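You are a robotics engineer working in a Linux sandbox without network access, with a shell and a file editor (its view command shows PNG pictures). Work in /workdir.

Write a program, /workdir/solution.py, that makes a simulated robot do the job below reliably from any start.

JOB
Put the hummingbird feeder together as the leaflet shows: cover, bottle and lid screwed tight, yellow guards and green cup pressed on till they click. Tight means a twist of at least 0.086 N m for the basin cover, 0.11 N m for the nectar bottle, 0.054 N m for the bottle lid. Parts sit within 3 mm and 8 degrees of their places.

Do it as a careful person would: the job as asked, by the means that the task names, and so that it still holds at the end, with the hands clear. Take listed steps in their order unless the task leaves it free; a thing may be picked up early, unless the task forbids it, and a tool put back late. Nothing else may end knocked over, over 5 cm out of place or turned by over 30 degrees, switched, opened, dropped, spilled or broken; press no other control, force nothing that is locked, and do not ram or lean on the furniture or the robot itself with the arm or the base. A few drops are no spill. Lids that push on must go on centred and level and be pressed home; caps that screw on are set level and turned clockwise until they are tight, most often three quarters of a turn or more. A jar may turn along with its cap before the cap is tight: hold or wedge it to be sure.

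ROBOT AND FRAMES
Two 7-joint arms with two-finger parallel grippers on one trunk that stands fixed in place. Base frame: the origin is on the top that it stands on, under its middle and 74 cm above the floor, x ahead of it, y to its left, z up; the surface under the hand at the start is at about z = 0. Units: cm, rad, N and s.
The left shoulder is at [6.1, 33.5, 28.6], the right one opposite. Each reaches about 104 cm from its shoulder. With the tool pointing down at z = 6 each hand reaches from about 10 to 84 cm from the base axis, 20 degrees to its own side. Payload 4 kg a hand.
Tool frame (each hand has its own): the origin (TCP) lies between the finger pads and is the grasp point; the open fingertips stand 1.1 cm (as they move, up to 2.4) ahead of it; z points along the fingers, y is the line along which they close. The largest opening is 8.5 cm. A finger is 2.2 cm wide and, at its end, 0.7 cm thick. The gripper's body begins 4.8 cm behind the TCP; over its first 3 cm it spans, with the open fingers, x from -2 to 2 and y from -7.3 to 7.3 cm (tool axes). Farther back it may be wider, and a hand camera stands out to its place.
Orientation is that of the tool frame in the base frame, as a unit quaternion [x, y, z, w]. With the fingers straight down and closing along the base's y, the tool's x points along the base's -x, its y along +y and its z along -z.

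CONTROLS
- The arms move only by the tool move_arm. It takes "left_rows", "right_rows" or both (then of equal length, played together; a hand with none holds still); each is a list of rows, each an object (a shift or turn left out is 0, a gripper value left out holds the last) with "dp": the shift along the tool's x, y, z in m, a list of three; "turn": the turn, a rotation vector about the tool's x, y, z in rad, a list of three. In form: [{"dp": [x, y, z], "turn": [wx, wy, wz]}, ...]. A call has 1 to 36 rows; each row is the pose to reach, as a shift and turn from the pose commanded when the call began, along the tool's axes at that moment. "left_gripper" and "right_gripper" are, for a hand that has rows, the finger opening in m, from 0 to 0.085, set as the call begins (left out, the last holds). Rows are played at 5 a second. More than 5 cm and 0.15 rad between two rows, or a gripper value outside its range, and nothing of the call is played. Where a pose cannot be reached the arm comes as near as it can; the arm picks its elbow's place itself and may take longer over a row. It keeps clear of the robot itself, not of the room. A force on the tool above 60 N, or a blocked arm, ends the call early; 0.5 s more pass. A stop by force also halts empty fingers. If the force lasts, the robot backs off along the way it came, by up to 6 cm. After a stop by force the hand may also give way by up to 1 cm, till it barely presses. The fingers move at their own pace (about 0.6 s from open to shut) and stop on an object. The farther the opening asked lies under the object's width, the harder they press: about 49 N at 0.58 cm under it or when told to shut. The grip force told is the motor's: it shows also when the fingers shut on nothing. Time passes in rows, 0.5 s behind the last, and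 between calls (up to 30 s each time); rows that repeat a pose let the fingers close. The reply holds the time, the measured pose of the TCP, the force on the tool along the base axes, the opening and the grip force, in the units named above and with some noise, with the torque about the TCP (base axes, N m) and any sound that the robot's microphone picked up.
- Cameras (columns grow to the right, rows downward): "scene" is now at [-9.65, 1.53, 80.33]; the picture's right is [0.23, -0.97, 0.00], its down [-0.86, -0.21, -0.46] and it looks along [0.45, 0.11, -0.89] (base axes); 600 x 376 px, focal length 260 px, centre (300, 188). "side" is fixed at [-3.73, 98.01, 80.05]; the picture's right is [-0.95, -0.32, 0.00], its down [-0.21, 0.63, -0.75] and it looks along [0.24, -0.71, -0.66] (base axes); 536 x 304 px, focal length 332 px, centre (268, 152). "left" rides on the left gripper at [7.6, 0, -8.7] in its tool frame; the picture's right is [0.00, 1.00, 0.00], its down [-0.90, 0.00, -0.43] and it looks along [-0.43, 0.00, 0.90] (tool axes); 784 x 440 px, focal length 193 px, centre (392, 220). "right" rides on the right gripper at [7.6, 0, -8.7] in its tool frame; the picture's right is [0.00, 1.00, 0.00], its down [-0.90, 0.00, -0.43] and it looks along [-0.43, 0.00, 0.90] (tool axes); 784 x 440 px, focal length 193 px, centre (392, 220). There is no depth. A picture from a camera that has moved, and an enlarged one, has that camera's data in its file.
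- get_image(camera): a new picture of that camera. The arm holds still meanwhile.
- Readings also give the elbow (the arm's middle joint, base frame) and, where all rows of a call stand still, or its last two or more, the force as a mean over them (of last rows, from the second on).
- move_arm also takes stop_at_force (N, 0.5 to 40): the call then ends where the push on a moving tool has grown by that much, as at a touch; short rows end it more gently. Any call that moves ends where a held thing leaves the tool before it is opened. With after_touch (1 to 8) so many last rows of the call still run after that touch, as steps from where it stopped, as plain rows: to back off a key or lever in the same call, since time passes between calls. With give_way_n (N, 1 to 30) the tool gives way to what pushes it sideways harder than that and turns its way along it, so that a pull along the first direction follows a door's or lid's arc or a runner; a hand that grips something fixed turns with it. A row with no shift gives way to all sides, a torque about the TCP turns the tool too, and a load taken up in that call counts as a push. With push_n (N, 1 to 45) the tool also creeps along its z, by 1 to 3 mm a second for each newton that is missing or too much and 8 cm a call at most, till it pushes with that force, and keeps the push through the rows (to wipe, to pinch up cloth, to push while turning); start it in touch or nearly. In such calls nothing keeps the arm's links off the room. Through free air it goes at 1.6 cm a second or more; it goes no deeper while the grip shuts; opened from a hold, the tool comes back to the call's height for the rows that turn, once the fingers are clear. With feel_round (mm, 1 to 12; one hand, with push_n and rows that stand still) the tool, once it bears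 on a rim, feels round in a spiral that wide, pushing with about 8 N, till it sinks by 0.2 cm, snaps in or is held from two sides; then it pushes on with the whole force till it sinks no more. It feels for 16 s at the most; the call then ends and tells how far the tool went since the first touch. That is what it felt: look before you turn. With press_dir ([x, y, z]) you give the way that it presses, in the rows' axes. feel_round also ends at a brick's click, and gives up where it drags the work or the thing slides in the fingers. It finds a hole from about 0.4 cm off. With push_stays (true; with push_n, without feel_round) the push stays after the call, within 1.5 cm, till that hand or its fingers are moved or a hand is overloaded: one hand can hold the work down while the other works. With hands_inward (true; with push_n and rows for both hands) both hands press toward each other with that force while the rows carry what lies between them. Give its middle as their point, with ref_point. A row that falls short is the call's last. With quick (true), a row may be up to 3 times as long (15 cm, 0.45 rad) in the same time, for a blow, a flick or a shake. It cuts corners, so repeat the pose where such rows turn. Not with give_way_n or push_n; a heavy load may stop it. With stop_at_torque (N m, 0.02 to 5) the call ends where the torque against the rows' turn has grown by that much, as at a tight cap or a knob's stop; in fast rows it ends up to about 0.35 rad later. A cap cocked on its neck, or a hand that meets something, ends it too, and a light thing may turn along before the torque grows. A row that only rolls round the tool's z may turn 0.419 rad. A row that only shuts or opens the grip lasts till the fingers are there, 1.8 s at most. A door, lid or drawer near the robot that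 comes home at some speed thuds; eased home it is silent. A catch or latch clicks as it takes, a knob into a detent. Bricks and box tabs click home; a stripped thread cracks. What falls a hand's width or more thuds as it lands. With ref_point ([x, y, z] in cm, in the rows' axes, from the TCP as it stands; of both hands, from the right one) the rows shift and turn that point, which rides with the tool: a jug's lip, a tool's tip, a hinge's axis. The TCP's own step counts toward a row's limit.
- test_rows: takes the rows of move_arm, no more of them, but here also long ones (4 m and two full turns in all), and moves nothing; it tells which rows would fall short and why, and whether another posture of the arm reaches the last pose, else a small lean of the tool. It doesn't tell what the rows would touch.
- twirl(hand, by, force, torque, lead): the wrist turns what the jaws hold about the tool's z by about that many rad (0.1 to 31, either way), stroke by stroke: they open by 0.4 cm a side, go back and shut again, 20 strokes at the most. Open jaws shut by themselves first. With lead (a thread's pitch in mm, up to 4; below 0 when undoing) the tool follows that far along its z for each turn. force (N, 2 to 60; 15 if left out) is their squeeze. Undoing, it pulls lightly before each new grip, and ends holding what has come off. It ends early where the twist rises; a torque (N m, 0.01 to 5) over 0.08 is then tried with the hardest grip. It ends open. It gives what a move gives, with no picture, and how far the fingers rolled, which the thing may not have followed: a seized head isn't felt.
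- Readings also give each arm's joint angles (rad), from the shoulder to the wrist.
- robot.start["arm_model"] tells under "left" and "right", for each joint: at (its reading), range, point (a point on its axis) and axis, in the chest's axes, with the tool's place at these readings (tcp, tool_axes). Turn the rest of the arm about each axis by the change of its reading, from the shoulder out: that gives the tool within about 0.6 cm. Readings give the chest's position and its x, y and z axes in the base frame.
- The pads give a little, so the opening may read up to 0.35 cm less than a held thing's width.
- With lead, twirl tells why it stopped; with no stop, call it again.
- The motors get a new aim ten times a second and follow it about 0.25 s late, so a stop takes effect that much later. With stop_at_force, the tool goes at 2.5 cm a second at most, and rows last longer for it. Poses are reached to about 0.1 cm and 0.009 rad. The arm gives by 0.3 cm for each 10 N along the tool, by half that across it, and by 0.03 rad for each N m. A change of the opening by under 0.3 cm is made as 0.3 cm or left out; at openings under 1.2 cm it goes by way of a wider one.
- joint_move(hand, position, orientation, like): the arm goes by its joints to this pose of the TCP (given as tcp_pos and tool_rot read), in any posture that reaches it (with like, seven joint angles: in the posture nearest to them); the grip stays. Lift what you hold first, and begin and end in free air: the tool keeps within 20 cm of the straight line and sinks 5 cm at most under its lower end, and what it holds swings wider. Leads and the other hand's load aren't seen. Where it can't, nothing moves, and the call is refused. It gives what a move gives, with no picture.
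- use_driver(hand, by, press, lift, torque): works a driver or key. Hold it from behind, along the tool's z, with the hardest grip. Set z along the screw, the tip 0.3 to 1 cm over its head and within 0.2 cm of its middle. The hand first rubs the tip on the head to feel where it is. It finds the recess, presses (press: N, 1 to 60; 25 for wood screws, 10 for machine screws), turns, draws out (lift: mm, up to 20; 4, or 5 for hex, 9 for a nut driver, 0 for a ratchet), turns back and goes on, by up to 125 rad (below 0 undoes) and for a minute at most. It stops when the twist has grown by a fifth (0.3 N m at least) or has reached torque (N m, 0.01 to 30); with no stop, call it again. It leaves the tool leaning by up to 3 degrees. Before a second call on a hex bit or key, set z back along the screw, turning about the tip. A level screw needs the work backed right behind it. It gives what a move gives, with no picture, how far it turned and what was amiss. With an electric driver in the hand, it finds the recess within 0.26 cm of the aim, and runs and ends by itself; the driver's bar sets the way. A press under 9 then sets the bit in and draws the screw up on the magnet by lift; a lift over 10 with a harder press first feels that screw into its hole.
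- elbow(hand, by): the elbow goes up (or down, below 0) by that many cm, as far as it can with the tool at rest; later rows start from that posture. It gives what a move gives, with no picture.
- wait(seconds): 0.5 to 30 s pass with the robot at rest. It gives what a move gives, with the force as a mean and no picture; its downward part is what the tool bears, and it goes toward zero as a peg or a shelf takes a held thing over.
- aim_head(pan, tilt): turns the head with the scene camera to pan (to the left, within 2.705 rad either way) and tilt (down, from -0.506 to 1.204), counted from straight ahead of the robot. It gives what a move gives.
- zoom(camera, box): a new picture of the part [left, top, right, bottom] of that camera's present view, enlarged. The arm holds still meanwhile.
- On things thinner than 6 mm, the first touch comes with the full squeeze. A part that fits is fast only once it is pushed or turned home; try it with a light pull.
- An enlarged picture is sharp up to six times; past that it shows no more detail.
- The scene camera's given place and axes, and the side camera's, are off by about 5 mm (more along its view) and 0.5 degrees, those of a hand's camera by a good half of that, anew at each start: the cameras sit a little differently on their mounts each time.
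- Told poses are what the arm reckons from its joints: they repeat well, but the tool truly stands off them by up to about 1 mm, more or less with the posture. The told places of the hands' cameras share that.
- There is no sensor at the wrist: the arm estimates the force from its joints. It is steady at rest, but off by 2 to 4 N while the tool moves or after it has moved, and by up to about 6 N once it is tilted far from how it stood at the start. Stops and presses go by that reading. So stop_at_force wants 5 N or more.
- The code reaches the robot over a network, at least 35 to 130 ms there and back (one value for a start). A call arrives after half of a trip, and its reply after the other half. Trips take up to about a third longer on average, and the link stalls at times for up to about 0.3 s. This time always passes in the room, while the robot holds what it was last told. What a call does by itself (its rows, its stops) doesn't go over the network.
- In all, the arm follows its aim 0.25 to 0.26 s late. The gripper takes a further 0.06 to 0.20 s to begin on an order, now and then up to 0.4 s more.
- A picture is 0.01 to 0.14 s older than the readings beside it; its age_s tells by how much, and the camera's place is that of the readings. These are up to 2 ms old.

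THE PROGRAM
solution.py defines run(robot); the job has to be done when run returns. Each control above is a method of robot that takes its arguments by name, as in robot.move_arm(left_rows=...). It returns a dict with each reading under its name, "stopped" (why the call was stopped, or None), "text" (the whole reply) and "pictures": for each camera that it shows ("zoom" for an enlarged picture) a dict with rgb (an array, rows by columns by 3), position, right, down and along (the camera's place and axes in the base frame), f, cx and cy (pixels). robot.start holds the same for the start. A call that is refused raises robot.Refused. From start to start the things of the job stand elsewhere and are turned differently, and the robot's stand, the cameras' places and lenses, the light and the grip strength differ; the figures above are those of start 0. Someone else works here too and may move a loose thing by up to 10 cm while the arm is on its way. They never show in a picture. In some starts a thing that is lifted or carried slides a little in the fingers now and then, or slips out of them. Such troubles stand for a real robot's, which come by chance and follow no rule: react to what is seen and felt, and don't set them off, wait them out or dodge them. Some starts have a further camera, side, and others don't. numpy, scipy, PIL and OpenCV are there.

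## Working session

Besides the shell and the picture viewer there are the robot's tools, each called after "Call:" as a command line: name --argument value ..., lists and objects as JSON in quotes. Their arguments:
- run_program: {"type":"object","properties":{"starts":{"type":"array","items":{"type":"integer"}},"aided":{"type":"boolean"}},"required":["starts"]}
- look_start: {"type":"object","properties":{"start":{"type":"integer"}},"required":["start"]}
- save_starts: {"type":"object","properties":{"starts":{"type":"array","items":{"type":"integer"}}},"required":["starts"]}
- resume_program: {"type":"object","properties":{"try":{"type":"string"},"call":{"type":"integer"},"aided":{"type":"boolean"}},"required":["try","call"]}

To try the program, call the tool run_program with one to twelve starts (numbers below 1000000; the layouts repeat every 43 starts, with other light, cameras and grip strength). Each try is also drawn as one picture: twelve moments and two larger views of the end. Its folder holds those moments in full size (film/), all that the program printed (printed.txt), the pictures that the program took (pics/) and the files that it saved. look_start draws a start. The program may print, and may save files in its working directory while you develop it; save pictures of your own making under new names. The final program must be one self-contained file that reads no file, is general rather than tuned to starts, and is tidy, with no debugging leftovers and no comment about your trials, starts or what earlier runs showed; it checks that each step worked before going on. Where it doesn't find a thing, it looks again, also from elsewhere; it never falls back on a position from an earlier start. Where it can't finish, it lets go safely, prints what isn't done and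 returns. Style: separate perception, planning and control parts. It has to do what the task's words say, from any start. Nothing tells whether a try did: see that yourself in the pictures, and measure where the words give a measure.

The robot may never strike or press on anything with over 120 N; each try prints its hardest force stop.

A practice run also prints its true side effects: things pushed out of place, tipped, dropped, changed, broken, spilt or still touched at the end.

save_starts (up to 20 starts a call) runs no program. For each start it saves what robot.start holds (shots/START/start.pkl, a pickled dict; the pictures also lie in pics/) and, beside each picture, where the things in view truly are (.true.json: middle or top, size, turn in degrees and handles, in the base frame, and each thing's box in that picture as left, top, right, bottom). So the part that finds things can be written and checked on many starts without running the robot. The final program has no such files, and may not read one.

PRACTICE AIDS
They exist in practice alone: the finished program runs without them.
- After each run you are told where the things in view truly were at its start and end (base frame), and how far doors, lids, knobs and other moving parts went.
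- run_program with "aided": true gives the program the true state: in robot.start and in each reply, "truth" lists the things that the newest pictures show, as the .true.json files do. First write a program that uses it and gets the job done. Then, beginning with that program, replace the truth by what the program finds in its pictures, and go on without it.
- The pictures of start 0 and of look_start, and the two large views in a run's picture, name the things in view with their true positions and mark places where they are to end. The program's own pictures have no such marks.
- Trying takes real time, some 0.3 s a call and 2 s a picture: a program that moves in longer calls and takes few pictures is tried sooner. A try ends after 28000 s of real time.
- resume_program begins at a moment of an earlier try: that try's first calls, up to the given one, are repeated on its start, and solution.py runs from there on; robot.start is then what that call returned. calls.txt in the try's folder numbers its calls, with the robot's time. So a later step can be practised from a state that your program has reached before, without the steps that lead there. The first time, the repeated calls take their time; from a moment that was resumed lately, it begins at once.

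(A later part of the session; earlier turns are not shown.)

```bash
cd /workdir && cat src/60_job.py
```

```text
# ======================================================================================
# Control: putting the feeder together
# ======================================================================================

ATTEMPTS = 10
# With this push the basin holds on the table against well over the twist asked for.
SCREW_PUSH = {COVER: 15, BOTTLE: 15, LID: 12}
# The elbow swings out as the tool rolls, the more the faster it does, so a stroke is short and slow.
ROLL_SPAN, ROLL_PACE = {1: 3.6, -1: 0.7}, 0.2
TEST_STROKE = 0.65
PRESS_FORCES = (12, 18, 24, 30, 37, 45)


class Assembler(Handler):
    """Puts the parts onto the feeder and checks each."""

    def __init__(self, link):
        super().__init__(link)
        self.rolled, self.clicks = 0.0, 0

    @property
    def underside(self):
        return (self.arm.pose @ inverse(self.grasp))[2, 3]

    def at_height(self, tool, height):
        return shift(z=height - (tool @ inverse(self.grasp))[2, 3]) @ tool

    def begin(self):
        for hand in HANDS:
            self.eyes.calibrate(hand)
        if self.overviews:
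            self.scene.find_furniture(self.overviews)
        self.search()

    def choose_loose(self, kind):
        """The part of a kind to take next: one that has gone astray, else the nearest."""
        scene = self.scene
        if not scene.loose(kind):
            self.search(kind)
        if not scene.loose(kind) and scene.mounted:
            # It may lie on the feeder or, if it is low enough, anywhere under the perch ring.
            hidden = Thing(kind, standing(scene.site + heading(np.random.uniform(0, 2 * np.pi))))
            if kind.height < RING.seat:
                self.push_feeder(hidden)
            self.track_down(hidden)
        if not scene.loose(kind):
            raise Trouble(f"the {kind.name} is nowhere to be seen")
        return min(scene.loose(kind), key=lambda thing: (not thing.astray, norm(thing.place - self.arm.pose[:3, 3])))

    def place_basin(self):
        basin = self.choose_loose(BASIN)
        move = self.take(basin, lambda: self.planner.clear_basin(basin))
        if move:
            self.set_down(move.goal)
        else:
            self.visit(basin)
        self.scene.mounted.append(basin)

    def line_up(self):
        """Brings the held part beside its seat, measures both in one picture, and returns the
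        tool's pose with the part over the seat, at the table's level."""
        arm, scene = self.arm, self.scene
        thing = scene.held
        fitting = FITTINGS[thing.kind]
        for _ in range(4):
            tool = self.planner.delivery(arm.hand, thing, self.grasp, scene.seats(thing.kind), fitting, arm.opening)
            if tool is None:
                raise Trouble(f"the {thing.kind.name} can't be held over the feeder")
            seat = (tool @ inverse(self.grasp))[:3, 3]
            self.travel(fitting.lookout(tool))
            self.sight_feeder()
            now = min(scene.seats(thing.kind), key=lambda place: norm(place - seat))
            if norm(now - seat) < 2:
                return over_seat(now, self.grasp, yaw_of(tool))
        raise Trouble("the feeder doesn't stay in place")

    def sight_feeder(self):
        """Measures the feeder and the held part beside it."""
        scene, thing, tower = self.scene, self.scene.held, self.scene.tower
        view = self.look_at_feeder(9 if tower else 7, tower + [thing])
        if not scene.track_feeder(view.without(tower + [thing], 0.01)):
            view = self.look_at_feeder(22, tower + [thing])
            if not scene.track_feeder(view.without([thing], 0.01)):
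                self.empty_hand()
                self.find_feeder()
                raise Trouble("the feeder is not where it was")
        if tower and not scene.track_top(view.without([thing], 0.01)):
            raise Trouble(f"the top of the {tower[-1].kind.name} doesn't show")
        red = [t for t in scene.mounted if t.kind.colour == thing.kind.colour == "red"]
        if not self.check_grasp(view.without(red, 0.004)) or tilt_of(self.grasp @ turn(x=np.pi)) > 0.06 + 0.01 * thing.doubts:
            thing.doubts += 1
            raise Trouble(f"the {thing.kind.name} has slid or tipped in the fingers")

    def insert(self, tool):
        """Lowers the held part until it has found its way onto the feeder, and tells whether it has."""
        arm, kind = self.arm, self.scene.held.kind
        fitting = FITTINGS[kind]
        arm.glide(self.at_height(tool, fitting.rim + LOOK_GAP))
        arm.settle(self.at_height(tool, fitting.rim + 0.35), inverse(self.grasp)[2, 3])
        if kind is SEAL:
            self.slip_seal_on()
            return True
        arm.feel_to(self.at_height(arm.pose, fitting.landing), 0.2, 6)
        if self.underside > fitting.landing + 0.25:
            arm.stay(4, push_n=9, **({"feel_round": fitting.feel} if fitting.feel else {}))
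            arm.ease_off()
        high = self.underside - fitting.landing
        if fitting.thread and 0.25 < high < 1.2:
            # A cap that feels no way down has found it already, and has slid in the fingers.
            self.grasp = shift(z=high) @ self.grasp
        elif high > 0.25 and self.underside > fitting.rim - 0.7 and self.link.clicks == self.clicks:
            arm.glide(self.at_height(tool, fitting.rim + LOOK_GAP), 0.6)
            return False
        return True

    def slip_seal_on(self):
        """Rests the squeezed seal on the neck and lets it spring round."""
        arm = self.arm
        arm.glide(self.at_height(arm.pose, FITTINGS[SEAL].rim - 0.15), 0.25)
        arm.carrying = False
        arm.play(np.outer(0.07 * np.arange(1, 5), np.eye(6)[2]), opening=3.45)
        self.slide_seal_down()

    def slide_seal_down(self):
        """Wiggles the seal down the neck, but only if that is inside it and keeps it round."""
        if self.arm.opening > 3.7:
            self.arm.play([np.array([0.15 * np.sin(i * np.pi / 2), 0, 0.04 * i, 0, 0, 0]) for i in range(1, 9)])
            self.arm.feel_to(shift(z=-0.45) @ self.arm.pose, 0.2, 5)

    def level_seal(self, seal):
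        """Takes a seal that hangs aslant on the neck by its sides, lays it level and slides it down."""
        tool, level = self.adopt(self.planner.levelling(seal))
        arm = self.arm
        arm.grip(SEAL_RELEASE)
        self.travel(shift(z=4) @ tool)
        self.confirm(seal)
        arm.glide(shift(z=1.5) @ tool)
        arm.feel_to(tool)
        arm.stay(5, opening=3.4)
        self.scene.held, self.grasp = seal, inverse(seal.pose) @ tool
        arm.glide(level, 0.2)
        self.slide_seal_down()

    def press_home(self):
        """Presses the part that was last put on with the fingertips, ever harder until it clicks."""
        arm, thing = self.arm, self.scene.mounted[-1]
        opening, height = FITTINGS[thing.kind].press
        if self.link.clicks > self.clicks:
            return
        touch = pointing_down(thing.place + (height + tip_reach(opening)) * UP, yaw_of(arm.pose))
        self.travel(shift(z=3.5) @ touch)
        arm.grip(opening)
        arm.glide(shift(z=0.8) @ touch)
        if arm.feel_to(touch, 0.2, 6) < 0.5:
            for force in PRESS_FORCES:
                if self.link.clicks == self.clicks:
                    arm.stay(5, push_n=force)
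            arm.ease_off()
        arm.feel_to(shift(z=3.5) @ touch, 0.5, 15)
        arm.grip(opening_for(thing.kind))
        self.scene.track_feeder(self.look_at_feeder().without(self.scene.tower))
        if self.link.clicks == self.clicks:
            raise Trouble(f"the {thing.kind.name} doesn't click")

    def roll_room(self, way):
        return min(self.arm.kinematics.roll_room(self.arm.joints, way), ROLL_SPAN[way] - way * self.rolled)

    def stroke(self, angle):
        """Screws the held part on by an angle, with a push that keeps the feeder on the table.
        Tells whether the twist stopped it."""
        arm, thing = self.arm, self.scene.held
        stopped = arm.roll(angle, ROLL_PACE, pause=2, push_n=SCREW_PUSH[thing.kind], stop_at_torque=0.8)
        arm.ease_off()
        self.rolled += angle
        thing.pose = arm.pose @ inverse(self.grasp)
        return stopped

    def reach_back(self, angle):
        """Takes the part anew, turned back far enough for a stroke of up to that angle."""
        arm, thing = self.arm, self.scene.held
        arm.grip(opening_for(thing.kind))
        arm.glide(over_seat(thing.place, self.grasp @ shift(*inverse(self.grasp)[:2, 3]), yaw_of(arm.pose)))
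        back = min(self.roll_room(-1), angle + 0.3 - self.roll_room(1))
        arm.roll(-back, ROLL_PACE)
        self.rolled -= back
        self.squeeze(thing)
        self.grasp = inverse(thing.pose) @ arm.pose

    def ring_turn(self):
        return self.scene.track_ring(self.look_at_feeder(9.5).without([self.scene.held], 0.004))

    def screw_home(self):
        """Turns the held part until the whole feeder turns along against the table's friction."""
        kind = self.scene.held.kind
        left, self.rolled, self.arm.carrying = FITTINGS[kind].thread, 0.0, False
        home = self.underside - FITTINGS[kind].landing + kind.seat
        for _ in range(20):
            if self.roll_room(1) < np.clip(left, TEST_STROKE, 2):
                self.reach_back(max(left, 0) + 3 * TEST_STROKE)
            if left > 0.1:
                angle = min(left, self.roll_room(1))
                left = 0.0 if self.stroke(angle) else left - angle
                continue
            before, stopped, after = self.ring_turn(), self.stroke(TEST_STROKE), self.ring_turn()
            if stopped or None not in (before, after) and after < -TEST_STROKE / 2:
                if self.underside > max(home, kind.seat) + 0.25:
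                    raise Trouble(f"the {kind.name} has jammed in its thread")
                return
        raise Trouble(f"the {kind.name} doesn't get tight")

    def mount(self, kind):
        scene, fitting = self.scene, FITTINGS[kind]
        thing = self.choose_loose(kind)
        if kind is SEAL and norm((thing.middle - scene.site)[:2]) < 1.3:
            self.level_seal(thing)
        else:
            self.fetch(thing)
            self.clicks = self.link.clicks
            if not (self.insert(self.line_up()) or self.insert(self.line_up())):
                raise Trouble(f"the {kind.name} doesn't find its way onto the feeder")
        if fitting.thread:
            try:
                self.screw_home()
            except Trouble as trouble:
                raise Impasse(trouble) from trouble
        self.let_go(4.5)
        thing.pose = standing(thing.place, yaw_of(thing.pose), kind.seat)
        self.inspect(thing)

    def inspect(self, thing):
        """Checks that a part sits in its place on the feeder, and takes it in."""
        scene, kind = self.scene, thing.kind
        view = self.look_at_feeder(9.5 if kind is RING else 7.5, [thing] * (kind is MOAT))
        if kind in (COVER, BOTTLE, LID):
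            scene.add_to_feeder(thing)
            scene.track_feeder(view.without(scene.tower, 0.01))
            return
        scene.track_feeder(view.without([thing] * (kind is not RING) + scene.tower))
        found = scene.fit_seated(view, thing)
        thing.pose = found.pose
        if found.score < (FAIR_SCORE if kind is RING else GOOD_SCORE) or not scene.seated(thing):
            self.track_down(thing)
        if not scene.seated(thing):
            raise Trouble(f"the {kind.name} doesn't sit in its place")
        scene.add_to_feeder(thing)

    def persist(self, step, *arguments):
        """Tries a step again, with the hand emptied first, until it works."""
        for _ in range(ATTEMPTS):
            try:
                self.empty_hand()
                return step(*arguments)
            except Impasse:
                raise
            except Trouble as trouble:
                last = trouble
        raise last

    def withdraw(self):
        """Parks both arms with empty hands."""
        try:
            self.persist(self.park, *HANDS)
        except Trouble:
            if self.scene.held:
                self.lower_load()
            self.park(*HANDS)


def run(robot):
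    assembler = Assembler(Link(robot))
    try:
        assembler.persist(assembler.begin)
        assembler.persist(assembler.place_basin)
        for kind in FITTINGS:
            while len(assembler.scene.fitted(kind)) < kind.count:
                assembler.persist(assembler.mount, kind)
                if FITTINGS[kind].press:
                    assembler.persist(assembler.press_home)
    except Trouble as trouble:
        undone = [kind.name for kind in FITTINGS if len(assembler.scene.fitted(kind)) < kind.count]
        print(f"Not done: {', '.join(undone)}; {trouble}.")
    try:
        assembler.withdraw()
    except Trouble as trouble:
        print(f"The hands are not clear: {trouble}.")
```

```bash
cd /workdir && cat src/35_scene.py
```

```text
# ======================================================================================
# Perception: what lies where on the table
# ======================================================================================

WEAK_SCORE, FAIR_SCORE, GOOD_SCORE, SURE_SCORE = 0.35, 0.45, 0.62, 0.75
ARM_REACH, WALL_GAP = 112.0, 1.5


class Scene:
    """The things found so far. Those in mounted make up the feeder, basin first."""

    def __init__(self, shoulders):
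        self.shoulders = shoulders
        self.things, self.mounted = [], []
        self.held = None
        self.leaflet, self.table = None, None
        self.refuted = []

    def loose(self, kind):
        return [t for t in self.things if t.kind is kind and t not in self.mounted and t is not self.held]

    def fitted(self, kind):
        return [t for t in self.mounted if t.kind is kind]

    def missing(self):
        return [kind for kind in KINDS if sum(t.kind is kind for t in self.things) < kind.count]

    def obstacles(self):
        return [t for t in self.things if t is not self.held]

    def refute(self, thing):
        """Forgets a thing; the like of it will need more proof at that place."""
        self.things = [t for t in self.things if t is not thing]
        self.refuted.append(thing)

    def find_furniture(self, views):
        """Finds the leaflet and the table, and tells whether it did."""
        if self.leaflet is None:
            self.leaflet = find_leaflet(views, ARM_REACH)
        if self.leaflet is not None:
            for view in views:
                self.hide_leaflet(view)
            self.table = find_table(views, self.leaflet)
        return self.table is not None

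    def outside(self, points):
        """How far points lie beyond the table's edges, seen from above."""
        return (np.abs(apply(inverse(self.table), points)[..., :2]) - TABLE_HALVES).max(axis=-1)

    def wall_distance(self, points):
        """A wall may rise just behind each edge of the table but the one that the leaflet faces."""
        if self.table is None:
            return np.full(points.shape[:-1], np.inf)
        x, y, _ = np.moveaxis(apply(inverse(self.table), points), -1, 0)
        return np.minimum(TABLE_HALVES[0] - x, TABLE_HALVES[1] - np.abs(y)) + WALL_GAP

    def leaflet_distance(self, points):
        if self.leaflet is None:
            return np.full(points.shape[:-1], np.inf)
        x, y, z = np.moveaxis(apply(inverse(self.leaflet), points), -1, 0)
        slope = unit(LEAFLET_RISE)
        profile = np.max([z * slope[0] - x * slope[2], z - LEAFLET_RISE[2], x - LEAFLET_DEPTH], axis=0)
        beside = np.abs(y) - LEAFLET_HALF_WIDTH
        return np.hypot(np.maximum(profile, 0), np.maximum(beside, 0)) + np.minimum(np.maximum(profile, beside), 0)

    def hide_leaflet(self, view):
        if self.leaflet is not None:
            view.hide([np.vstack([LEAFLET_FACE, LEAFLET_FOOT])], self.leaflet, 0.015)

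    def update(self, view, middle, radius, wanted=None):
        """Refits the loose things within a circle, and seeks those that are missing or have been moved;
        the wanted one even if little of its place shows. Returns the things that the view bears out."""
        view = view.without(self.mounted + [self.held] * bool(self.held), 0.015)
        borne_out, doubted = self.refit(view, middle, radius, wanted)
        return borne_out + self.seek(view, middle, radius + 8, doubted)

    def refit(self, view, middle, radius, wanted=None):
        """Refits the things that rest within a circle. Returns those borne out and those in doubt."""
        borne_out, doubted = [], []
        for thing in [t for kind in KINDS for t in self.loose(kind) if norm((t.middle - middle)[:2]) < radius]:
            if thing.astray:
                continue
            again = fit_resting(view, thing.kind, thing.pose, 0.6)
            if thing is wanted and again.score < SURE_SCORE:
                again = best_of([again, fit_resting(view, thing.kind, thing.pose, 2.0)])
            alone = all(t.kind is not thing.kind or t.floor_distance(again.middle) > 0 for t in borne_out)
            if alone and again.score > (GOOD_SCORE if thing is wanted else SURE_SCORE):
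                thing.pose = again.pose
                borne_out.append(thing)
            elif thing is wanted or view.share_seen(thing) > 0.8:
                doubted.append(thing)
        return borne_out, doubted

    def seek(self, view, middle, radius, doubted):
        """Seeks missing things, and doubted ones anew, within a circle. Returns those that it finds."""
        finds = []
        for kind in KINDS:
            if kind not in self.missing() and all(t.kind is not kind for t in doubted):
                continue
            for found in detect(view, kind, middle, radius, lambda spots: self.vacant(kind, spots, doubted)):
                former = min((t for t in doubted if t.kind is kind), default=None,
                             key=lambda t: norm(t.middle - found.middle))
                near = former and norm(former.middle - found.middle) < 3
                if found.score < (GOOD_SCORE if near else SURE_SCORE):
                    continue
                if not self.vacant(kind, found.middle[None], doubted)[0]:
                    continue
                if near or former and kind not in self.missing():
                    doubted.remove(former)
                    former.move_to(found.pose)
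                    former.examined = False
                    finds.append(former)
                elif kind in self.missing():
                    self.things.append(found)
                    finds.append(found)
        return finds

    def survey(self, fresh, older):
        """Takes stock of the loose things anew, the large ones first. What was known and what the fresh
        views suggest is weighed in all views, and the guesses best borne out are kept."""
        known = [t for kind in KINDS for t in self.loose(kind)]
        self.things = [t for t in self.things if t not in known]
        for kinds in [KINDS[:3]] + [(kind,) for kind in KINDS[3:]]:
            if not set(kinds) & set(self.missing()):
                continue
            in_the_way = [t for t in self.things if (t.kind, *kinds) != (BLOCK, SEAL)]
            views = [view.without(in_the_way, 0.004) for view in fresh + older]
            guesses = []
            for kind in [kind for kind in kinds if kind in self.missing()]:
                guesses += [(t, 0.3) for t in known if t.kind is kind]
                for view in views[:len(fresh)]:
                    found = detect(view, kind, self.table[:3, 3], norm(TABLE_HALVES), lambda s: self.vacant(kind, s))
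                    guesses += [(t, 0.0) for t in found if t.score > GOOD_SCORE]
            things = [weigh(views, guess) for guess, _ in guesses]
            for thing, (_, credit) in zip(things, guesses):
                thing.score += credit - 0.6 * sum(t.kind is thing.kind and norm(t.middle - thing.middle) < 2
                                                  for t in self.refuted)
            for thing in sorted(things, key=lambda t: -t.score):
                wanted = thing.score > 0.2 and thing.kind in self.missing()
                if wanted and self.vacant(thing.kind, thing.middle[None], (), 1)[0]:
                    self.things.append(thing)

    def likely_spots(self, views, kind, middle, radius):
        """Where two views from above suggest that a part of the kind has fallen; best first."""
        for view in views:
            self.refit(view.without(self.mounted, 0.015), middle, radius)
        views = [view.without(self.alike(kind), 0.006) for view in views]
        top = max([1.5] + [t.place[2] + t.kind.height for t in self.mounted if t.kind.radius > 6])
        heights = np.arange(0.3, top + kind.blob[0] + 0.5, 0.4)
        spots = spot_raised_blobs(views, kind, middle, radius, heights)
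        resting = [t for view in views for t in detect(view, kind, middle, radius, lambda s: self.vacant(kind, s))]
        if resting and best_of(resting).score > GOOD_SCORE:
            first = apply(best_of(resting).pose, kind.blob[0] * UP)
            spots = np.vstack([first, spots[norm((spots - first)[:, :2]) > 1]])
        if kind is self.topping and norm(middle - self.site) < 3:
            spots = np.vstack([self.site + (kind.seat + kind.blob[0]) * UP, spots])
        return spots[self.outside(spots) < 0]

    def examine(self, views, kind, spot):
        """The part of the kind that two close views show near a spot, lying any way."""
        alike = [] if kind.contour else self.alike(kind)
        views = [view.without(alike, 0.006).without(self.things, 0.004, spot[2] + 0.5) for view in views]
        found = fit_astray(views, kind, spot)
        found.come_to_rest()
        return found

    def alike(self, kind):
        return [t for t in self.things if t.kind.colour == kind.colour]

    def vacant(self, kind, spots, doubted=(), margin=0.0):
        """Whether a part of the kind could lie at the spots, by a margin away from the like of it."""
        free = (self.outside(spots) < 0) & (self.leaflet_distance(spots) > 0)
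        for other in self.obstacles():
            if other not in doubted and {kind, other.kind} != {SEAL, BLOCK}:
                free &= other.floor_distance(spots) > margin * (other.kind is kind)
        if kind is SEAL:
            blocks = [norm((spots - block.place)[:, :2]) < 2.5 for block in self.loose(BLOCK)]
            free &= np.any(blocks, axis=0) == (spots[:, 2] > 1)
        return free

    @property
    def site(self):
        """The feeder's middle, on the table's level."""
        return self.mounted[0].place * (1, 1, 0)

    @property
    def tower(self):
        """The parts that stand on the cover's neck and hide it."""
        return [t for t in self.mounted if t.kind in (BOTTLE, LID, MOAT)]

    @property
    def topping(self):
        """The kind of part that goes onto the tower next, or None while there is no tower."""
        return (MOAT if self.fitted(LID) else LID) if self.tower else None

    def add_to_feeder(self, thing):
        seat = min(self.seats(thing.kind), key=lambda place: norm(place - thing.place))
        thing.pose = standing(seat, yaw_of(thing.pose), thing.kind.seat)
        self.mounted.append(thing)

    def ports(self):
        """The places of the four ports, on the table's level."""
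        yaw = yaw_of(self.fitted(COVER)[0].pose)
        return [self.site + PORT_RADIUS * heading(yaw + i * np.pi / 2) for i in range(4)]

    def pegs(self):
        """What else may stand up from the feeder: its ports, and the next top part while its place isn't known."""
        pegs = [Thing(PEG, standing(place, z=COVER.seat)) for place in self.ports()] if self.fitted(COVER) else []
        if self.topping in self.missing():
            pegs.append(Thing(self.topping, standing(self.site, z=self.topping.seat)))
        return pegs

    def seats(self, kind):
        """The places on the feeder, on the table's level, that still lack a part of the kind."""
        places = self.ports() if kind.count > 1 else [self.site]
        return [p for p in places if all(norm((t.place - p)[:2]) > 1 for t in self.fitted(kind))]

    def fit_seated(self, view, thing):
        """Fits a part that has just been put on, at the height of its seat."""
        seat = min(self.seats(thing.kind), key=lambda place: norm(place - thing.place))
        if thing.kind is RING:
            return self.fit_ring(view, seat)
        return fit_resting(view, thing.kind, standing(seat, yaw_of(thing.pose), thing.kind.seat), 0.5)

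    def seated(self, thing):
        """Whether a thing sits in one of the places that lack it.
        In a single view, a small part that has stayed too high shows only by seeming a little off."""
        off = min(norm((thing.place - place)[:2]) for place in self.seats(thing.kind))
        level = abs(thing.place[2] - thing.kind.seat) < 0.3 and tilt_of(thing.pose) < 0.12
        return level and off < (0.75 if thing.examined or thing.kind is MOAT else 0.35)

    def feeder(self, period=COVER.period):
        """The foot of the feeder as far as it is put together, as one thing whose turn is sought within a period."""
        basin = self.mounted[0]
        if self.fitted(BOTTLE):
            return Thing(CLOSED_BASIN, basin.pose)
        if not self.fitted(COVER):
            return Thing(RINGED_BASIN if self.fitted(RING) else BASIN, basin.pose)
        pose = standing(self.site, yaw_of(self.fitted(COVER)[0].pose))
        rim, neck, ports = ([piece + COVER.seat * UP for piece in pieces] for _, pieces in COVER.layers)
        layers = [("red", rim + [HUB]), ("dark", neck)]
        covered = {kind: [any(norm((t.place - place)[:2]) < 1 for t in self.fitted(kind)) for place in self.ports()]
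                   for kind in (FLOWER, GUARD)}
        pegs = [np.maximum(port, (-np.inf, -np.inf, GUARD.seat * flower))
                for port, flower, guard in zip(ports, covered[FLOWER], covered[GUARD]) if not guard]
        guards = repeated(GUARD.pieces[0] + (PORT_RADIUS, 0, GUARD.seat), 4)
        guards = [piece for piece, there in zip(guards, covered[GUARD]) if there]
        layers += [layer for layer in (("shade", pegs), ("yellow", guards)) if layer[1]]
        petals = [apply(inverse(pose) @ flower.pose, piece) for flower in self.fitted(FLOWER) for piece in PETALS]
        return Thing(Kind("feeder", layers, COVER.solids, CLOSED_BASIN.blob, period=period, marks=(("white", petals),)), pose)

    def track_feeder(self, view, radius=14):
        """Refits the feeder, or seeks it within a radius if it has been moved. Tells whether it was found."""
        feeder = self.feeder()
        before = feeder.pose
        found = fit_any_turn(view, feeder.kind, feeder.place, 0, 0, yaw_of(before))
        if found.score < GOOD_SCORE:
            view, kind = view.without(self.loose(COVER)), self.feeder(2 * np.pi).kind
            found = best_of([found] + detect(view, kind, feeder.place, radius, lambda s: self.outside(s) < 0, yaw_of(before)))
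        if found.score > WEAK_SCORE:
            self.carry_feeder(found.pose @ inverse(before))
        return found.score > WEAK_SCORE

    def track_top(self, view):
        """Refits the feeder by its topmost part, the bottle or the lid. Tells whether that shows."""
        top = self.mounted[-1]
        found = fit_resting(view, BOTTLE_MOUTH if top.kind is BOTTLE else top.kind, top.pose, 0.6)
        if found.score > FAIR_SCORE:
            self.carry_feeder(shift(*found.place - top.place))
        return found.score > FAIR_SCORE

    def carry_feeder(self, motion):
        for thing in self.mounted:
            thing.pose = motion @ thing.pose

    def fit_ring(self, view, place):
        others = [t for t in self.mounted if t.kind not in (BASIN, RING, FLOWER, GUARD)]
        return fit_any_turn(view.without(others + [Thing(BASIN, self.mounted[0].pose)], 0.004), RING, place, 0, RING.seat)

    def track_ring(self, view):
        """Refits the perch ring round the basin. Tells by how much it has turned, or None if it doesn't show."""
        ring = self.fitted(RING)[0]
        found = self.fit_ring(view, ring.place)
        if found.score < 0.3:
            return None
        before = yaw_of(ring.pose)
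        ring.move_to(found.pose)
        return wrap(yaw_of(ring.pose) - before)
```

```bash
cd /workdir && cat src/20_parts.py
```

```text
# ======================================================================================
# What the parts and the gripper look like
# ======================================================================================

def lathe(*profile, at=(0.0, 0.0, 0.0), sides=64):
    """Corner points of a convex solid of revolution with the given (radius, height) profile."""
    around = np.array([heading(a) for a in np.arange(sides) * 2 * np.pi / sides])
    return np.vstack([radius * around + height * UP for radius, height in profile]) + at


def box(xs, ys, zs):
    return np.array([(x, y, z) for x in xs for y in ys for z in zs], float)


def repeated(piece, times):
    return [apply(turn(z=2 * np.pi * i / times), piece) for i in range(times)]


def hoop(inner, outer, bottom, top, sides=40):
    """A ring as convex segments."""
    return repeated(np.array([r * heading(a) + z * UP for r in (inner, outer) for z in (bottom, top)
                              for a in (0, 2 * np.pi / sides)]), sides)


@dataclass(eq=False)
class Kind:
    """A kind of part.

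    layers: (tone, convex pieces) whose outlines show in that tone of a picture.
    solids: (inner radius, outer radius, bottom, top) of rings that enclose it.
    blob: its most telling spot: (height on the axis, radii that have its colour, radii that lack it).
    grip: (radius, height, width, lowest fingertip height) of the place where it is held upright.
    seat: the height of its underside in the finished feeder.
    period: the turn after which it looks the same, 0 if it is round.
    rests: the (tilt, height of the origin) in which it may lie on the table.
    details: further layers that show only from close by.
    marks: those that tell which end is up.
    edgewise: the layers that it shows instead when it stands on edge.
    contour: those that it shows even in front of its own colour.
    two_sided: whether it is the same upside down.
    squeeze: how far under its width the fingers are told to shut.
    """
    name: str
    layers: list
    solids: list
    blob: tuple
    grip: tuple = ()
    seat: float = 0.0
    period: float = 0.0
    rests: tuple = ((0.0, 0.0),)
    count: int = 1
    details: tuple = ()
    marks: tuple = ()
    edgewise: tuple = ()
    contour: tuple = ()
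    two_sided: bool = False
    squeeze: float = 0.9

    @property
    def radius(self):
        return max(solid[1] for solid in self.solids)

    @property
    def height(self):
        return max(solid[3] for solid in self.solids)

    @property
    def colour(self):
        return next(tone for tone, _ in self.layers if tone != "pale")

    @property
    def on_side(self):
        """Its tilt and the height of its origin when it lies on its side."""
        return self.rests[0] if self.rests[0][0] else (np.pi / 2, self.radius)

    def looks(self, pose, details=True):
        """Its layers when it lies in a pose."""
        if self.edgewise and abs(pose[2, 2]) < 0.8:
            return list(self.edgewise)
        return [*(self.contour or self.layers), *(self.details + self.marks) * details]

    @property
    def pieces(self):
        return [piece for _, pieces in self.layers for piece in pieces]

    @property
    def hulls(self):
        """Convex pieces that enclose it."""
        return [piece for inner, outer, bottom, top in self.solids
                for piece in (hoop(inner, outer, bottom, top) if inner else [lathe((outer, bottom), (outer, top))])]

    @property
    def surface(self):
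        """Points all over its outside."""
        return np.vstack([lathe(*[(outer, z) for z in np.linspace(bottom, top, 2 + int((top - bottom) / 3))],
                                sides=6 + int(2 * outer)) for _, outer, bottom, top in self.solids])


def upside_down(kind):
    return shift(z=kind.height) @ turn(x=np.pi)


PORT_RADIUS, PORT_TIP, NECK_TIP, RIDGE_TOP = 4.4, 2.85, 2.9, 1.3
PORT = lathe((0.32, 1.2), (0.32, 2.68), (0.2, 2.82), at=(PORT_RADIUS, 0, 0), sides=16)

BASIN = Kind(
    "feeder basin",
    [("red", [lathe((4.2, 0), (5.6, 1.5), (5.6, 3.45)), lathe((6.2, 1.5), (6.2, 1.6))]),
     ("gleam", hoop(5.28, 5.6, 3.45, 3.45))],
    [(0, 6.2, 0, 1.6), (5.25, 5.6, 0, 3.45)], (1.7, (0, 5), (7, 8)), grip=(5.44, 2.75, 0.35, 1.9))
RING = Kind(
    "perch ring",
    [("red", hoop(8.1, 8.7, 0, 1) + hoop(5.7, 6.16, 0, 1)),
     ("red", repeated(box((6.2, 8.1), (-0.33, 0.33), (0.3, 0.7)), 4))],
    [(8.1, 8.7, 0, 1), (5.7, 6.2, 0, 1)], (0.5, (8, 8.8), (9.6, 10.6)), grip=(8.38, 0.6, 0.7, 0.15),
    seat=1.6, period=np.pi / 2, two_sided=True)
COVER = Kind(
    "basin cover",
    [("red", [lathe((6.15, 0), (6.15, 1.05), (6.05, 1.15))]), ("dark", [lathe((0.87, NECK_TIP))]),
     ("shade", repeated(PORT, 4))],
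    [(0, 6.15, 0, 1.2), (0, 1.3, 0, NECK_TIP)], (0.7, (1.5, 5.5), (6.8, 7.8)), grip=(0, 2.2, 2.6, 1.45),
    seat=2.58, period=np.pi / 2)
PETALS = [lathe((1.1, 0.75))] + repeated(lathe((0.52, 0.75), at=(0.96, 0, 0), sides=20), 6)
FLOWER = Kind(
    "port flower",
    [("white", PETALS)],
    [(0, 1.5, 0, 0.8)], (0.7, (0.5, 1.2), (1.9, 2.5)), grip=(0, 0.45, 2.72, 0.1),
    seat=3.8, period=np.pi / 3, count=4, details=(("dark", [lathe((0.375, 0.78), sides=24)]),), two_sided=True,
    edgewise=(("white", [np.vstack([piece, piece * (1, 1, 0)]) for piece in PETALS]),), squeeze=0.4)
GUARD = Kind(
    "bee guard",
    [("yellow", [lathe((0.745, 0), (0.745, 1.08), (0.7, 1.17), (0.53, 1.35), (0.15, 1.4), sides=32)])],
    [(0, 0.75, 0, 1.4)], (0.7, (0, 0.55), (1.3, 1.9)), grip=(0, 0.6, 1.48, 0.25), seat=4.6, count=4,
    marks=(("dark", [lathe((0.125, 1.4), sides=16)]), ("dark", [lathe((0.38, 0), sides=24)])), squeeze=0.4)
SEAL = Kind(
    "seal ring",
    [("dark", hoop(1.365, 2, 0, 0.39, sides=32))],
    [(0, 2, 0, 0.4)], (0.2, (1.35, 2), (2.3, 2.7)), grip=(0, 0.2, 3.0, -0.4),
    seat=3.8, rests=((0.0, RIDGE_TOP), (0.0, 0.0)), two_sided=True, squeeze=0.5)
BLOCK = Kind(
    "drying block",
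    [("wood", [box((-3, 3), (-2.5, 2.5), (0, 0.5)), box((-0.5, 0.5), (-2.5, 2.5), (0.5, RIDGE_TOP))])],
    [(0, 3.9, 0, 0.5), (0, 0.6, 0, RIDGE_TOP)], (0.5, (0, 2.8), (4.3, 5.3)), period=np.pi)
BOTTLE = Kind(
    "nectar bottle",
    [("pale", [lathe((1.9, 1.55), (2.62, 3.4), (2.62, 12.5))]), ("red", [lathe((1.97, 0), (1.97, 1.55))])],
    [(0, 2, 0, 1.5), (0, 2.6, 1.5, 12.5)], (0.8, (0, 1.9), (3, 3.8)), grip=(0, 11.5, 5.12, 10.2),
    seat=4.2, rests=((np.pi / 2, 2.6), (0.0, 0.0)), details=(("tint", [lathe((1.3, 1.55))]),))
CAP_AND_STUB = [lathe((3, 0), (3, 1.16), (2.8, 1.27)), lathe((0.375, 1.4), (0.375, 2.4), sides=16)]
LID = Kind(
    "bottle lid",
    [("red", CAP_AND_STUB)],
    [(0, 3, 0, 1.4), (0, 0.4, 0, 2.4)], (0.7, (0, 2.5), (3.7, 4.5)), grip=(0, 0.8, 5.93, 0.2), seat=15.8,
    contour=(("red on red", CAP_AND_STUB),))
MOAT = Kind(
    "ant moat",
    [("green", [lathe((1.68, 0), (1.68, 1)), lathe((2.06, 1), (2.06, 1.3), (2.5, 3.6)),
                lathe((0.4, 3.6), (0.4, 4.7), (0.2, 6.5), sides=12)])],
    [(0, 2.5, 0, 3.6), (0, 1, 0, 6.6)], (2.2, (0, 1.7), (3.6, 4.4)), grip=(0, 3.3, 4.97, 2.1),
    seat=17.2, rests=((np.radians(81), 1.88), (0.0, 0.0)), details=(("dark", [lathe((2.19, 3.6))]),))
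HUB = lathe((6.16, 1.5), (6.16, 2.6))
RINGED_BASIN = Kind(
    "basin with ring",
    [("red", hoop(8.1, 8.7, RING.seat, RING.seat + 1) + [HUB, BASIN.pieces[0]]), BASIN.layers[1]],
    BASIN.solids, (2.6, (0, 5.5), (10, 11)))
CLOSED_BASIN = Kind(
    "basin with cover",
    [("red", hoop(8.1, 8.7, RING.seat, RING.seat + 1) + [HUB, COVER.pieces[0] + COVER.seat * UP])],
    BASIN.solids, (3.2, (1.5, 5.5), (10, 11)))
BOTTLE_MOUTH = Kind("bottle's mouth", [("pale", [lathe((2.62, 12.5))])], BOTTLE.solids, ())
PEG = Kind("port", [], [(0, 0.32, 1.2, PORT_TIP)], ())
KINDS = (COVER, RING, BASIN, LID, BOTTLE, MOAT, BLOCK, SEAL, FLOWER, GUARD)

# The leaflet's frame lies in the middle of its foot line, with x toward its prop.
LEAFLET_HALF_WIDTH, LEAFLET_DEPTH = 21.0, 19.3
LEAFLET_RISE = np.array([13.4, 0.0, 26.5])
LEAFLET_FOOT = box((0, LEAFLET_DEPTH), (-LEAFLET_HALF_WIDTH, LEAFLET_HALF_WIDTH), (0,))
LEAFLET_FACE = np.vstack([LEAFLET_FOOT[:2], LEAFLET_FOOT[:2] + LEAFLET_RISE])
# The table's frame lies in its middle, with x toward the long edge behind the leaflet.
TABLE_HALVES = np.array([41.0, 68.0])


@dataclass(eq=False)
class Thing:
    """A part in the room. It counts as examined while it lies as it was seen from two sides.
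    doubts tells how often it was put back because it looked wrong between the fingers."""
    kind: Kind
    pose: np.ndarray
    score: float = 1.0
    examined: bool = False
    doubts: int = 0

    @property
    def place(self):
        return self.pose[:3, 3]

    @property
    def middle(self):
        return self.place + self.pose[:3, 2] * self.kind.height / 2

    @property
    def upright(self):
        return tilt_of(self.pose) < 0.3

    @property
    def astray(self):
        """Whether it lies otherwise than its kind rests on the table."""
        return all(abs(tilt_of(self.pose) - tilt) + abs(self.place[2] - height) > 0.02 for tilt, height in self.kind.rests)

    @property
    def on_block(self):
        return self.kind is SEAL and not self.astray and self.place[2] > 1

    def come_to_rest(self):
        """Puts it flat on the table if that is where it nearly is."""
        if self.kind.two_sided and tilt_of(self.pose) > np.pi / 2:
            self.pose = self.pose @ upside_down(self.kind)
        ways = [*self.kind.rests, self.kind.on_side, (np.pi, self.kind.height)]
        tilt, height = min(ways, key=lambda way: abs(tilt_of(self.pose) - way[0]) + 0.1 * abs(self.place[2] - way[1]))
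        off = tilt - tilt_of(self.pose)
        if abs(off) * max(self.kind.radius, self.kind.height / 2) < 0.33:
            across = heading(azimuth(self.pose[:3, 2]) + np.pi / 2)
            level = shift(*self.middle) @ turn(*off * across) @ shift(*-self.middle) @ self.pose
            self.pose = shift(z=(height - level[2, 3]) * (abs(height - level[2, 3]) < 0.35)) @ level

    def move_to(self, pose):
        """Takes on a new pose, in that one of its equal-looking turns which is nearest to the old."""
        if self.upright and tilt_of(pose) < 0.3:
            change = wrap(yaw_of(pose) - yaw_of(self.pose))
            kept = wrap(change, self.kind.period) if self.kind.period else 0.0
            pose = pose @ turn(z=kept - change)
        self.pose = pose

    def distance(self, points):
        local = apply(inverse(self.pose), points)
        radius, height = norm(local[..., :2]), local[..., 2]
        gaps = []
        for inner, outer, bottom, top in self.kind.solids:
            across = np.maximum(radius - outer, inner - radius if inner else -np.inf)
            along = np.maximum(bottom - height, height - top)
            gaps.append(np.hypot(np.maximum(across, 0), np.maximum(along, 0))
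                        + np.minimum(np.maximum(across, along), 0))
        return np.min(gaps, axis=0)

    def floor_distance(self, places):
        """The distance from its footprint, seen from above."""
        inset = self.pose[:3, 2] * min(self.kind.radius, self.kind.height / 2) * 0.6
        ends = self.place + inset, self.place + self.pose[:3, 2] * self.kind.height - inset
        return segment_distance(places[..., :2], ends[0][:2], ends[1][:2]) - self.kind.radius


PAD_HALF_WIDTH = 1.1
FULL_OPENING = 8.5


def tip_reach(opening):
    """How far the fingertips stand ahead of the TCP; the fingers swing on 5.715 cm links."""
    return 2.44 - 5.715 + np.sqrt(5.715 ** 2 - (opening / 2 - 0.55) ** 2)


def pad_linings(opening):
    """The dark rubber on the two pads, in the tool frame."""
    tip = tip_reach(opening)
    edge = [(PAD_HALF_WIDTH - 0.5 + 0.5 * np.cos(a), tip - 0.5 + 0.5 * np.sin(a)) for a in np.linspace(0, np.pi / 2, 5)]
    return repeated(np.array([(side * x, opening / 2 + y, z) for x, z in edge + [(PAD_HALF_WIDTH, tip - 3.75)]
                              for side in (-1, 1) for y in (0.03, 0.17)]), 2)


def gripper_pieces(opening):
    """All of the gripper that its own camera sees, in the tool frame."""
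    tip, half, across = tip_reach(opening), opening / 2, (-PAD_HALF_WIDTH, PAD_HALF_WIDTH)
    pad = box(across, (half, half + 0.76), (tip - 3.75, tip))
    back = box(across, (half + 0.7, half + 1.35), (tip - 3.9, tip - 0.6))
    links = np.vstack([box((-1.5, 1.5), (half, half + 3.4), (tip - 3.8, tip - 5)), box((-2, 2), (0.6, 7.2), (-9.3,))])
    return repeated(pad, 2) + repeated(back, 2) + repeated(links, 2) + [box((-2, 2), (-3.2, 3.2), (-9.3, -4.9))]


def capsule_piece(a, b, radius):
    ball = lathe(*[(radius * np.cos(up), radius * np.sin(up)) for up in np.radians([-80, -40, 0, 40, 80])], sides=10)
    return np.vstack([ball + a, ball + b])


def finger_spheres(opening):
    """Rows of (x, y, z, radius) in the tool frame that cover the two fingers."""
    tip, half = tip_reach(opening), opening / 2
    one = [(x, half + 0.36, tip - 0.36, 0.36) for x in (-0.74, 0, 0.74)]
    one += [(x, half + 0.68, tip - back, 0.68) for x in (-0.45, 0.45) for back in (1.2, 2.3, 3.4)]
    return np.vstack([one, np.multiply(one, (1, -1, 1, 1))])


def hand_spheres(opening):
    """Rows of (x, y, z, radius) in the tool frame that cover the gripper's body, camera and wrist."""
    tip, half = tip_reach(opening), opening / 2
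    one = [(0, half + 1.9, tip - 5.4, 1.5), (0, 4.2 + half / 2.6, tip - 7.6, 1.7), (0, 5.4, tip - 9.8, 1.8),
           (0, 1.8, -7.4, 2.6), (6, 3, -15.3, 2.6)]
    middle = [(0, 0, -11.8, 4.1), (8, 0, -10.1, 2.2), (5, 0, -12, 1.5), (-4.4, 0, -10.3, 2.3),
              (0, 0, -17, 4.8), (0, 0, -23, 4.8)]
    return np.vstack([one, np.multiply(one, (1, -1, 1, 1)), middle])
```

```bash
cd /workdir && grep -n "def best_of" -A5 src/30_vision.py && cat dev/ed.py && cat dev/build.sh && cat dev/e_drop.py && cat dev/res.sh && cat dev/show.sh
```

```text
281:def best_of(things):
282-    return max(things, key=lambda thing: thing.score)
283-
284-
285-def fit_resting(view, kind, pose, reach, rise=0.0):
286-    """Fits a part that rests on a level surface; its score tells how well the picture bears it out."""
def sub(f,a,b,n=1):
    f=f if '/' in f else [g for g in __import__('glob').glob('/workdir/src/%s*.py'%f)][0]
    s=open(f).read(); assert s.count(a)>=1,(f,a); assert n==0 or s.count(a)==1,('many',f,a); open(f,'w').write(s.replace(a,b))
#!/bin/bash
cd /workdir; cat src/*.py > solution.py; cp solution.py dev/sol.py
if [ -n "$1" ]; then printf '\n\n' >> solution.py; cat "$@" >> solution.py; fi
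python3 -m py_compile solution.py

_D = {'count': {}, 'events': [], 'rng': None}
_follow = Handler.follow
def _dfollow(self, arm, posture, pose=None):
    t, rng = self.scene.held, _D['rng']
    if t and arm.carrying and pose is not None and _D['count'].get(t, 0) < 1 and rng.random() < (0.3 if t.kind in (BASIN, RING, COVER) else 0.55):
        route = self.planner.route(arm.hand, posture, arm.opening, self.load)
        if route:
            _D['count'][t] = _D['count'].get(t, 0) + 1
            for via in route[:-1]: arm.swing(via)
            a = arm.joints; L = max(norm(pose[:3, 3] - arm.pose[:3, 3]), 1)
            left = rng.uniform(0, L) if rng.random() < 0.6 else rng.uniform(0, min(L, 9))
            f1, f0 = 1 - left / L, max(1 - (left + 3) / L, 0)
            if f0 > 0.02: arm.swing(a + f0 * (posture - a))
            end = arm.kinematics.forward(a + f1 * (posture - a))[0][0]; end[:3, :3] = arm.pose[:3, :3]
            arm.carrying = False
            arm.play(np.outer([0.5, 1], arm.step_to(end)), opening=arm.opening + 0.8)
            _D['events'].append([_L['n'], t.kind.name.split()[-1]]); _say('DROP', t.kind.name)
            raise Slip('forced')
    return _follow(self, arm, posture, pose)
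Handler.follow = _dfollow
_td = Assembler.track_down
def _dtd(self, thing):
    e = _D['events'][-1] if _D['events'] else []
    try: _td(self, thing); ok = True
    except Trouble: ok = False; raise
    finally:
        if len(e) == 2:
            r = norm((thing.middle - self.scene.site)[:2]) if self.scene.mounted else 99
            e.append('r%.0fz%.1ft%.0f' % (r, thing.middle[2], np.degrees(tilt_of(thing.pose))) if ok else 'LOST')
Assembler.track_down = _dtd
def _run(robot):
    A = Assembler(Link(robot)); _D['rng'] = np.random.default_rng(int(1e3 * robot.start['left_tcp_pos'][0] + 1e5 * robot.start['right_tcp_pos'][1]) % 99991 + _SEED)
    out = []
    def note(fail=''):
        if _D['events']: e = _D['events'][0]; out.append('%d %s %s +%d %s' % (e[0], e[1], ','.join(x[2] for x in _D['events'] if len(x) > 2), _L['n'] - e[0], fail))
        elif fail: out.append('%d %s' % (_L['n'], fail))
        _D['events'] = []
    try:
        A.persist(A.begin); A.persist(A.place_basin); note()
        for kind in FITTINGS:
            try:
                while len(A.scene.fitted(kind)) < kind.count:
                    A.persist(A.mount, kind)
                    if FITTINGS[kind].press: A.persist(A.press_home)
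                    note()
            except Trouble as e:
                note('FAIL %s' % e)
                if kind not in (FLOWER, GUARD, SEAL): break
        A.withdraw()
    finally:
        _L['troubles'] = [t for t in _L.get('troubles', []) if 'forced' not in t]
        print('RESULTS', '; '.join(out))
_SEED = 1
#!/bin/bash
for d in /workdir/runs/$(printf %03d $1)_start*; do echo "$(basename $d): $(grep -h '^RESULTS' $d/printed.txt | cut -c9-)"; grep -h -A12 "^Traceback" $d/printed.txt | tail -6; grep -h "!! TROUBLE" $d/printed.txt | grep -v forced | awk '{n=$1; $1=$2=$3=$4=$5=""; s=substr($0,6,44); if (s!=l) printf "%s %s|", n, s; l=s} END{print ""}' | cut -c1-${2:-600}; done
#!/bin/bash
# show.sh run[_start] from to [width] : log lines of calls from..to
r=${1%_*}; s='*'; [[ $1 == *_* ]] && s=${1#*_}
f=$(ls -d /workdir/runs/$(printf %03d $r)_start$s | head -1)/printed.txt
awk -v a=$2 -v b=$3 '{ if ($1 ~ /^[0-9]+$/) n=$1; if (n>=a && n<=b && NF) print }' $f | sed -E 's/  +/ /g; s/stopped in row/stop r/; s/the commanded pose is now the measured one//; s/\(left hand\)|\(right hand\)//; s/^ ?([0-9]+) [0-9.]+ /\1 /; s/'"'"'//g; s/stop_at_force/saf/; s/stop_at_torque/sat/; s/, /,/g; s/ q3,7 [-0-9.]+ [-0-9.]+//' | cut -c1-${4:-200}
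```

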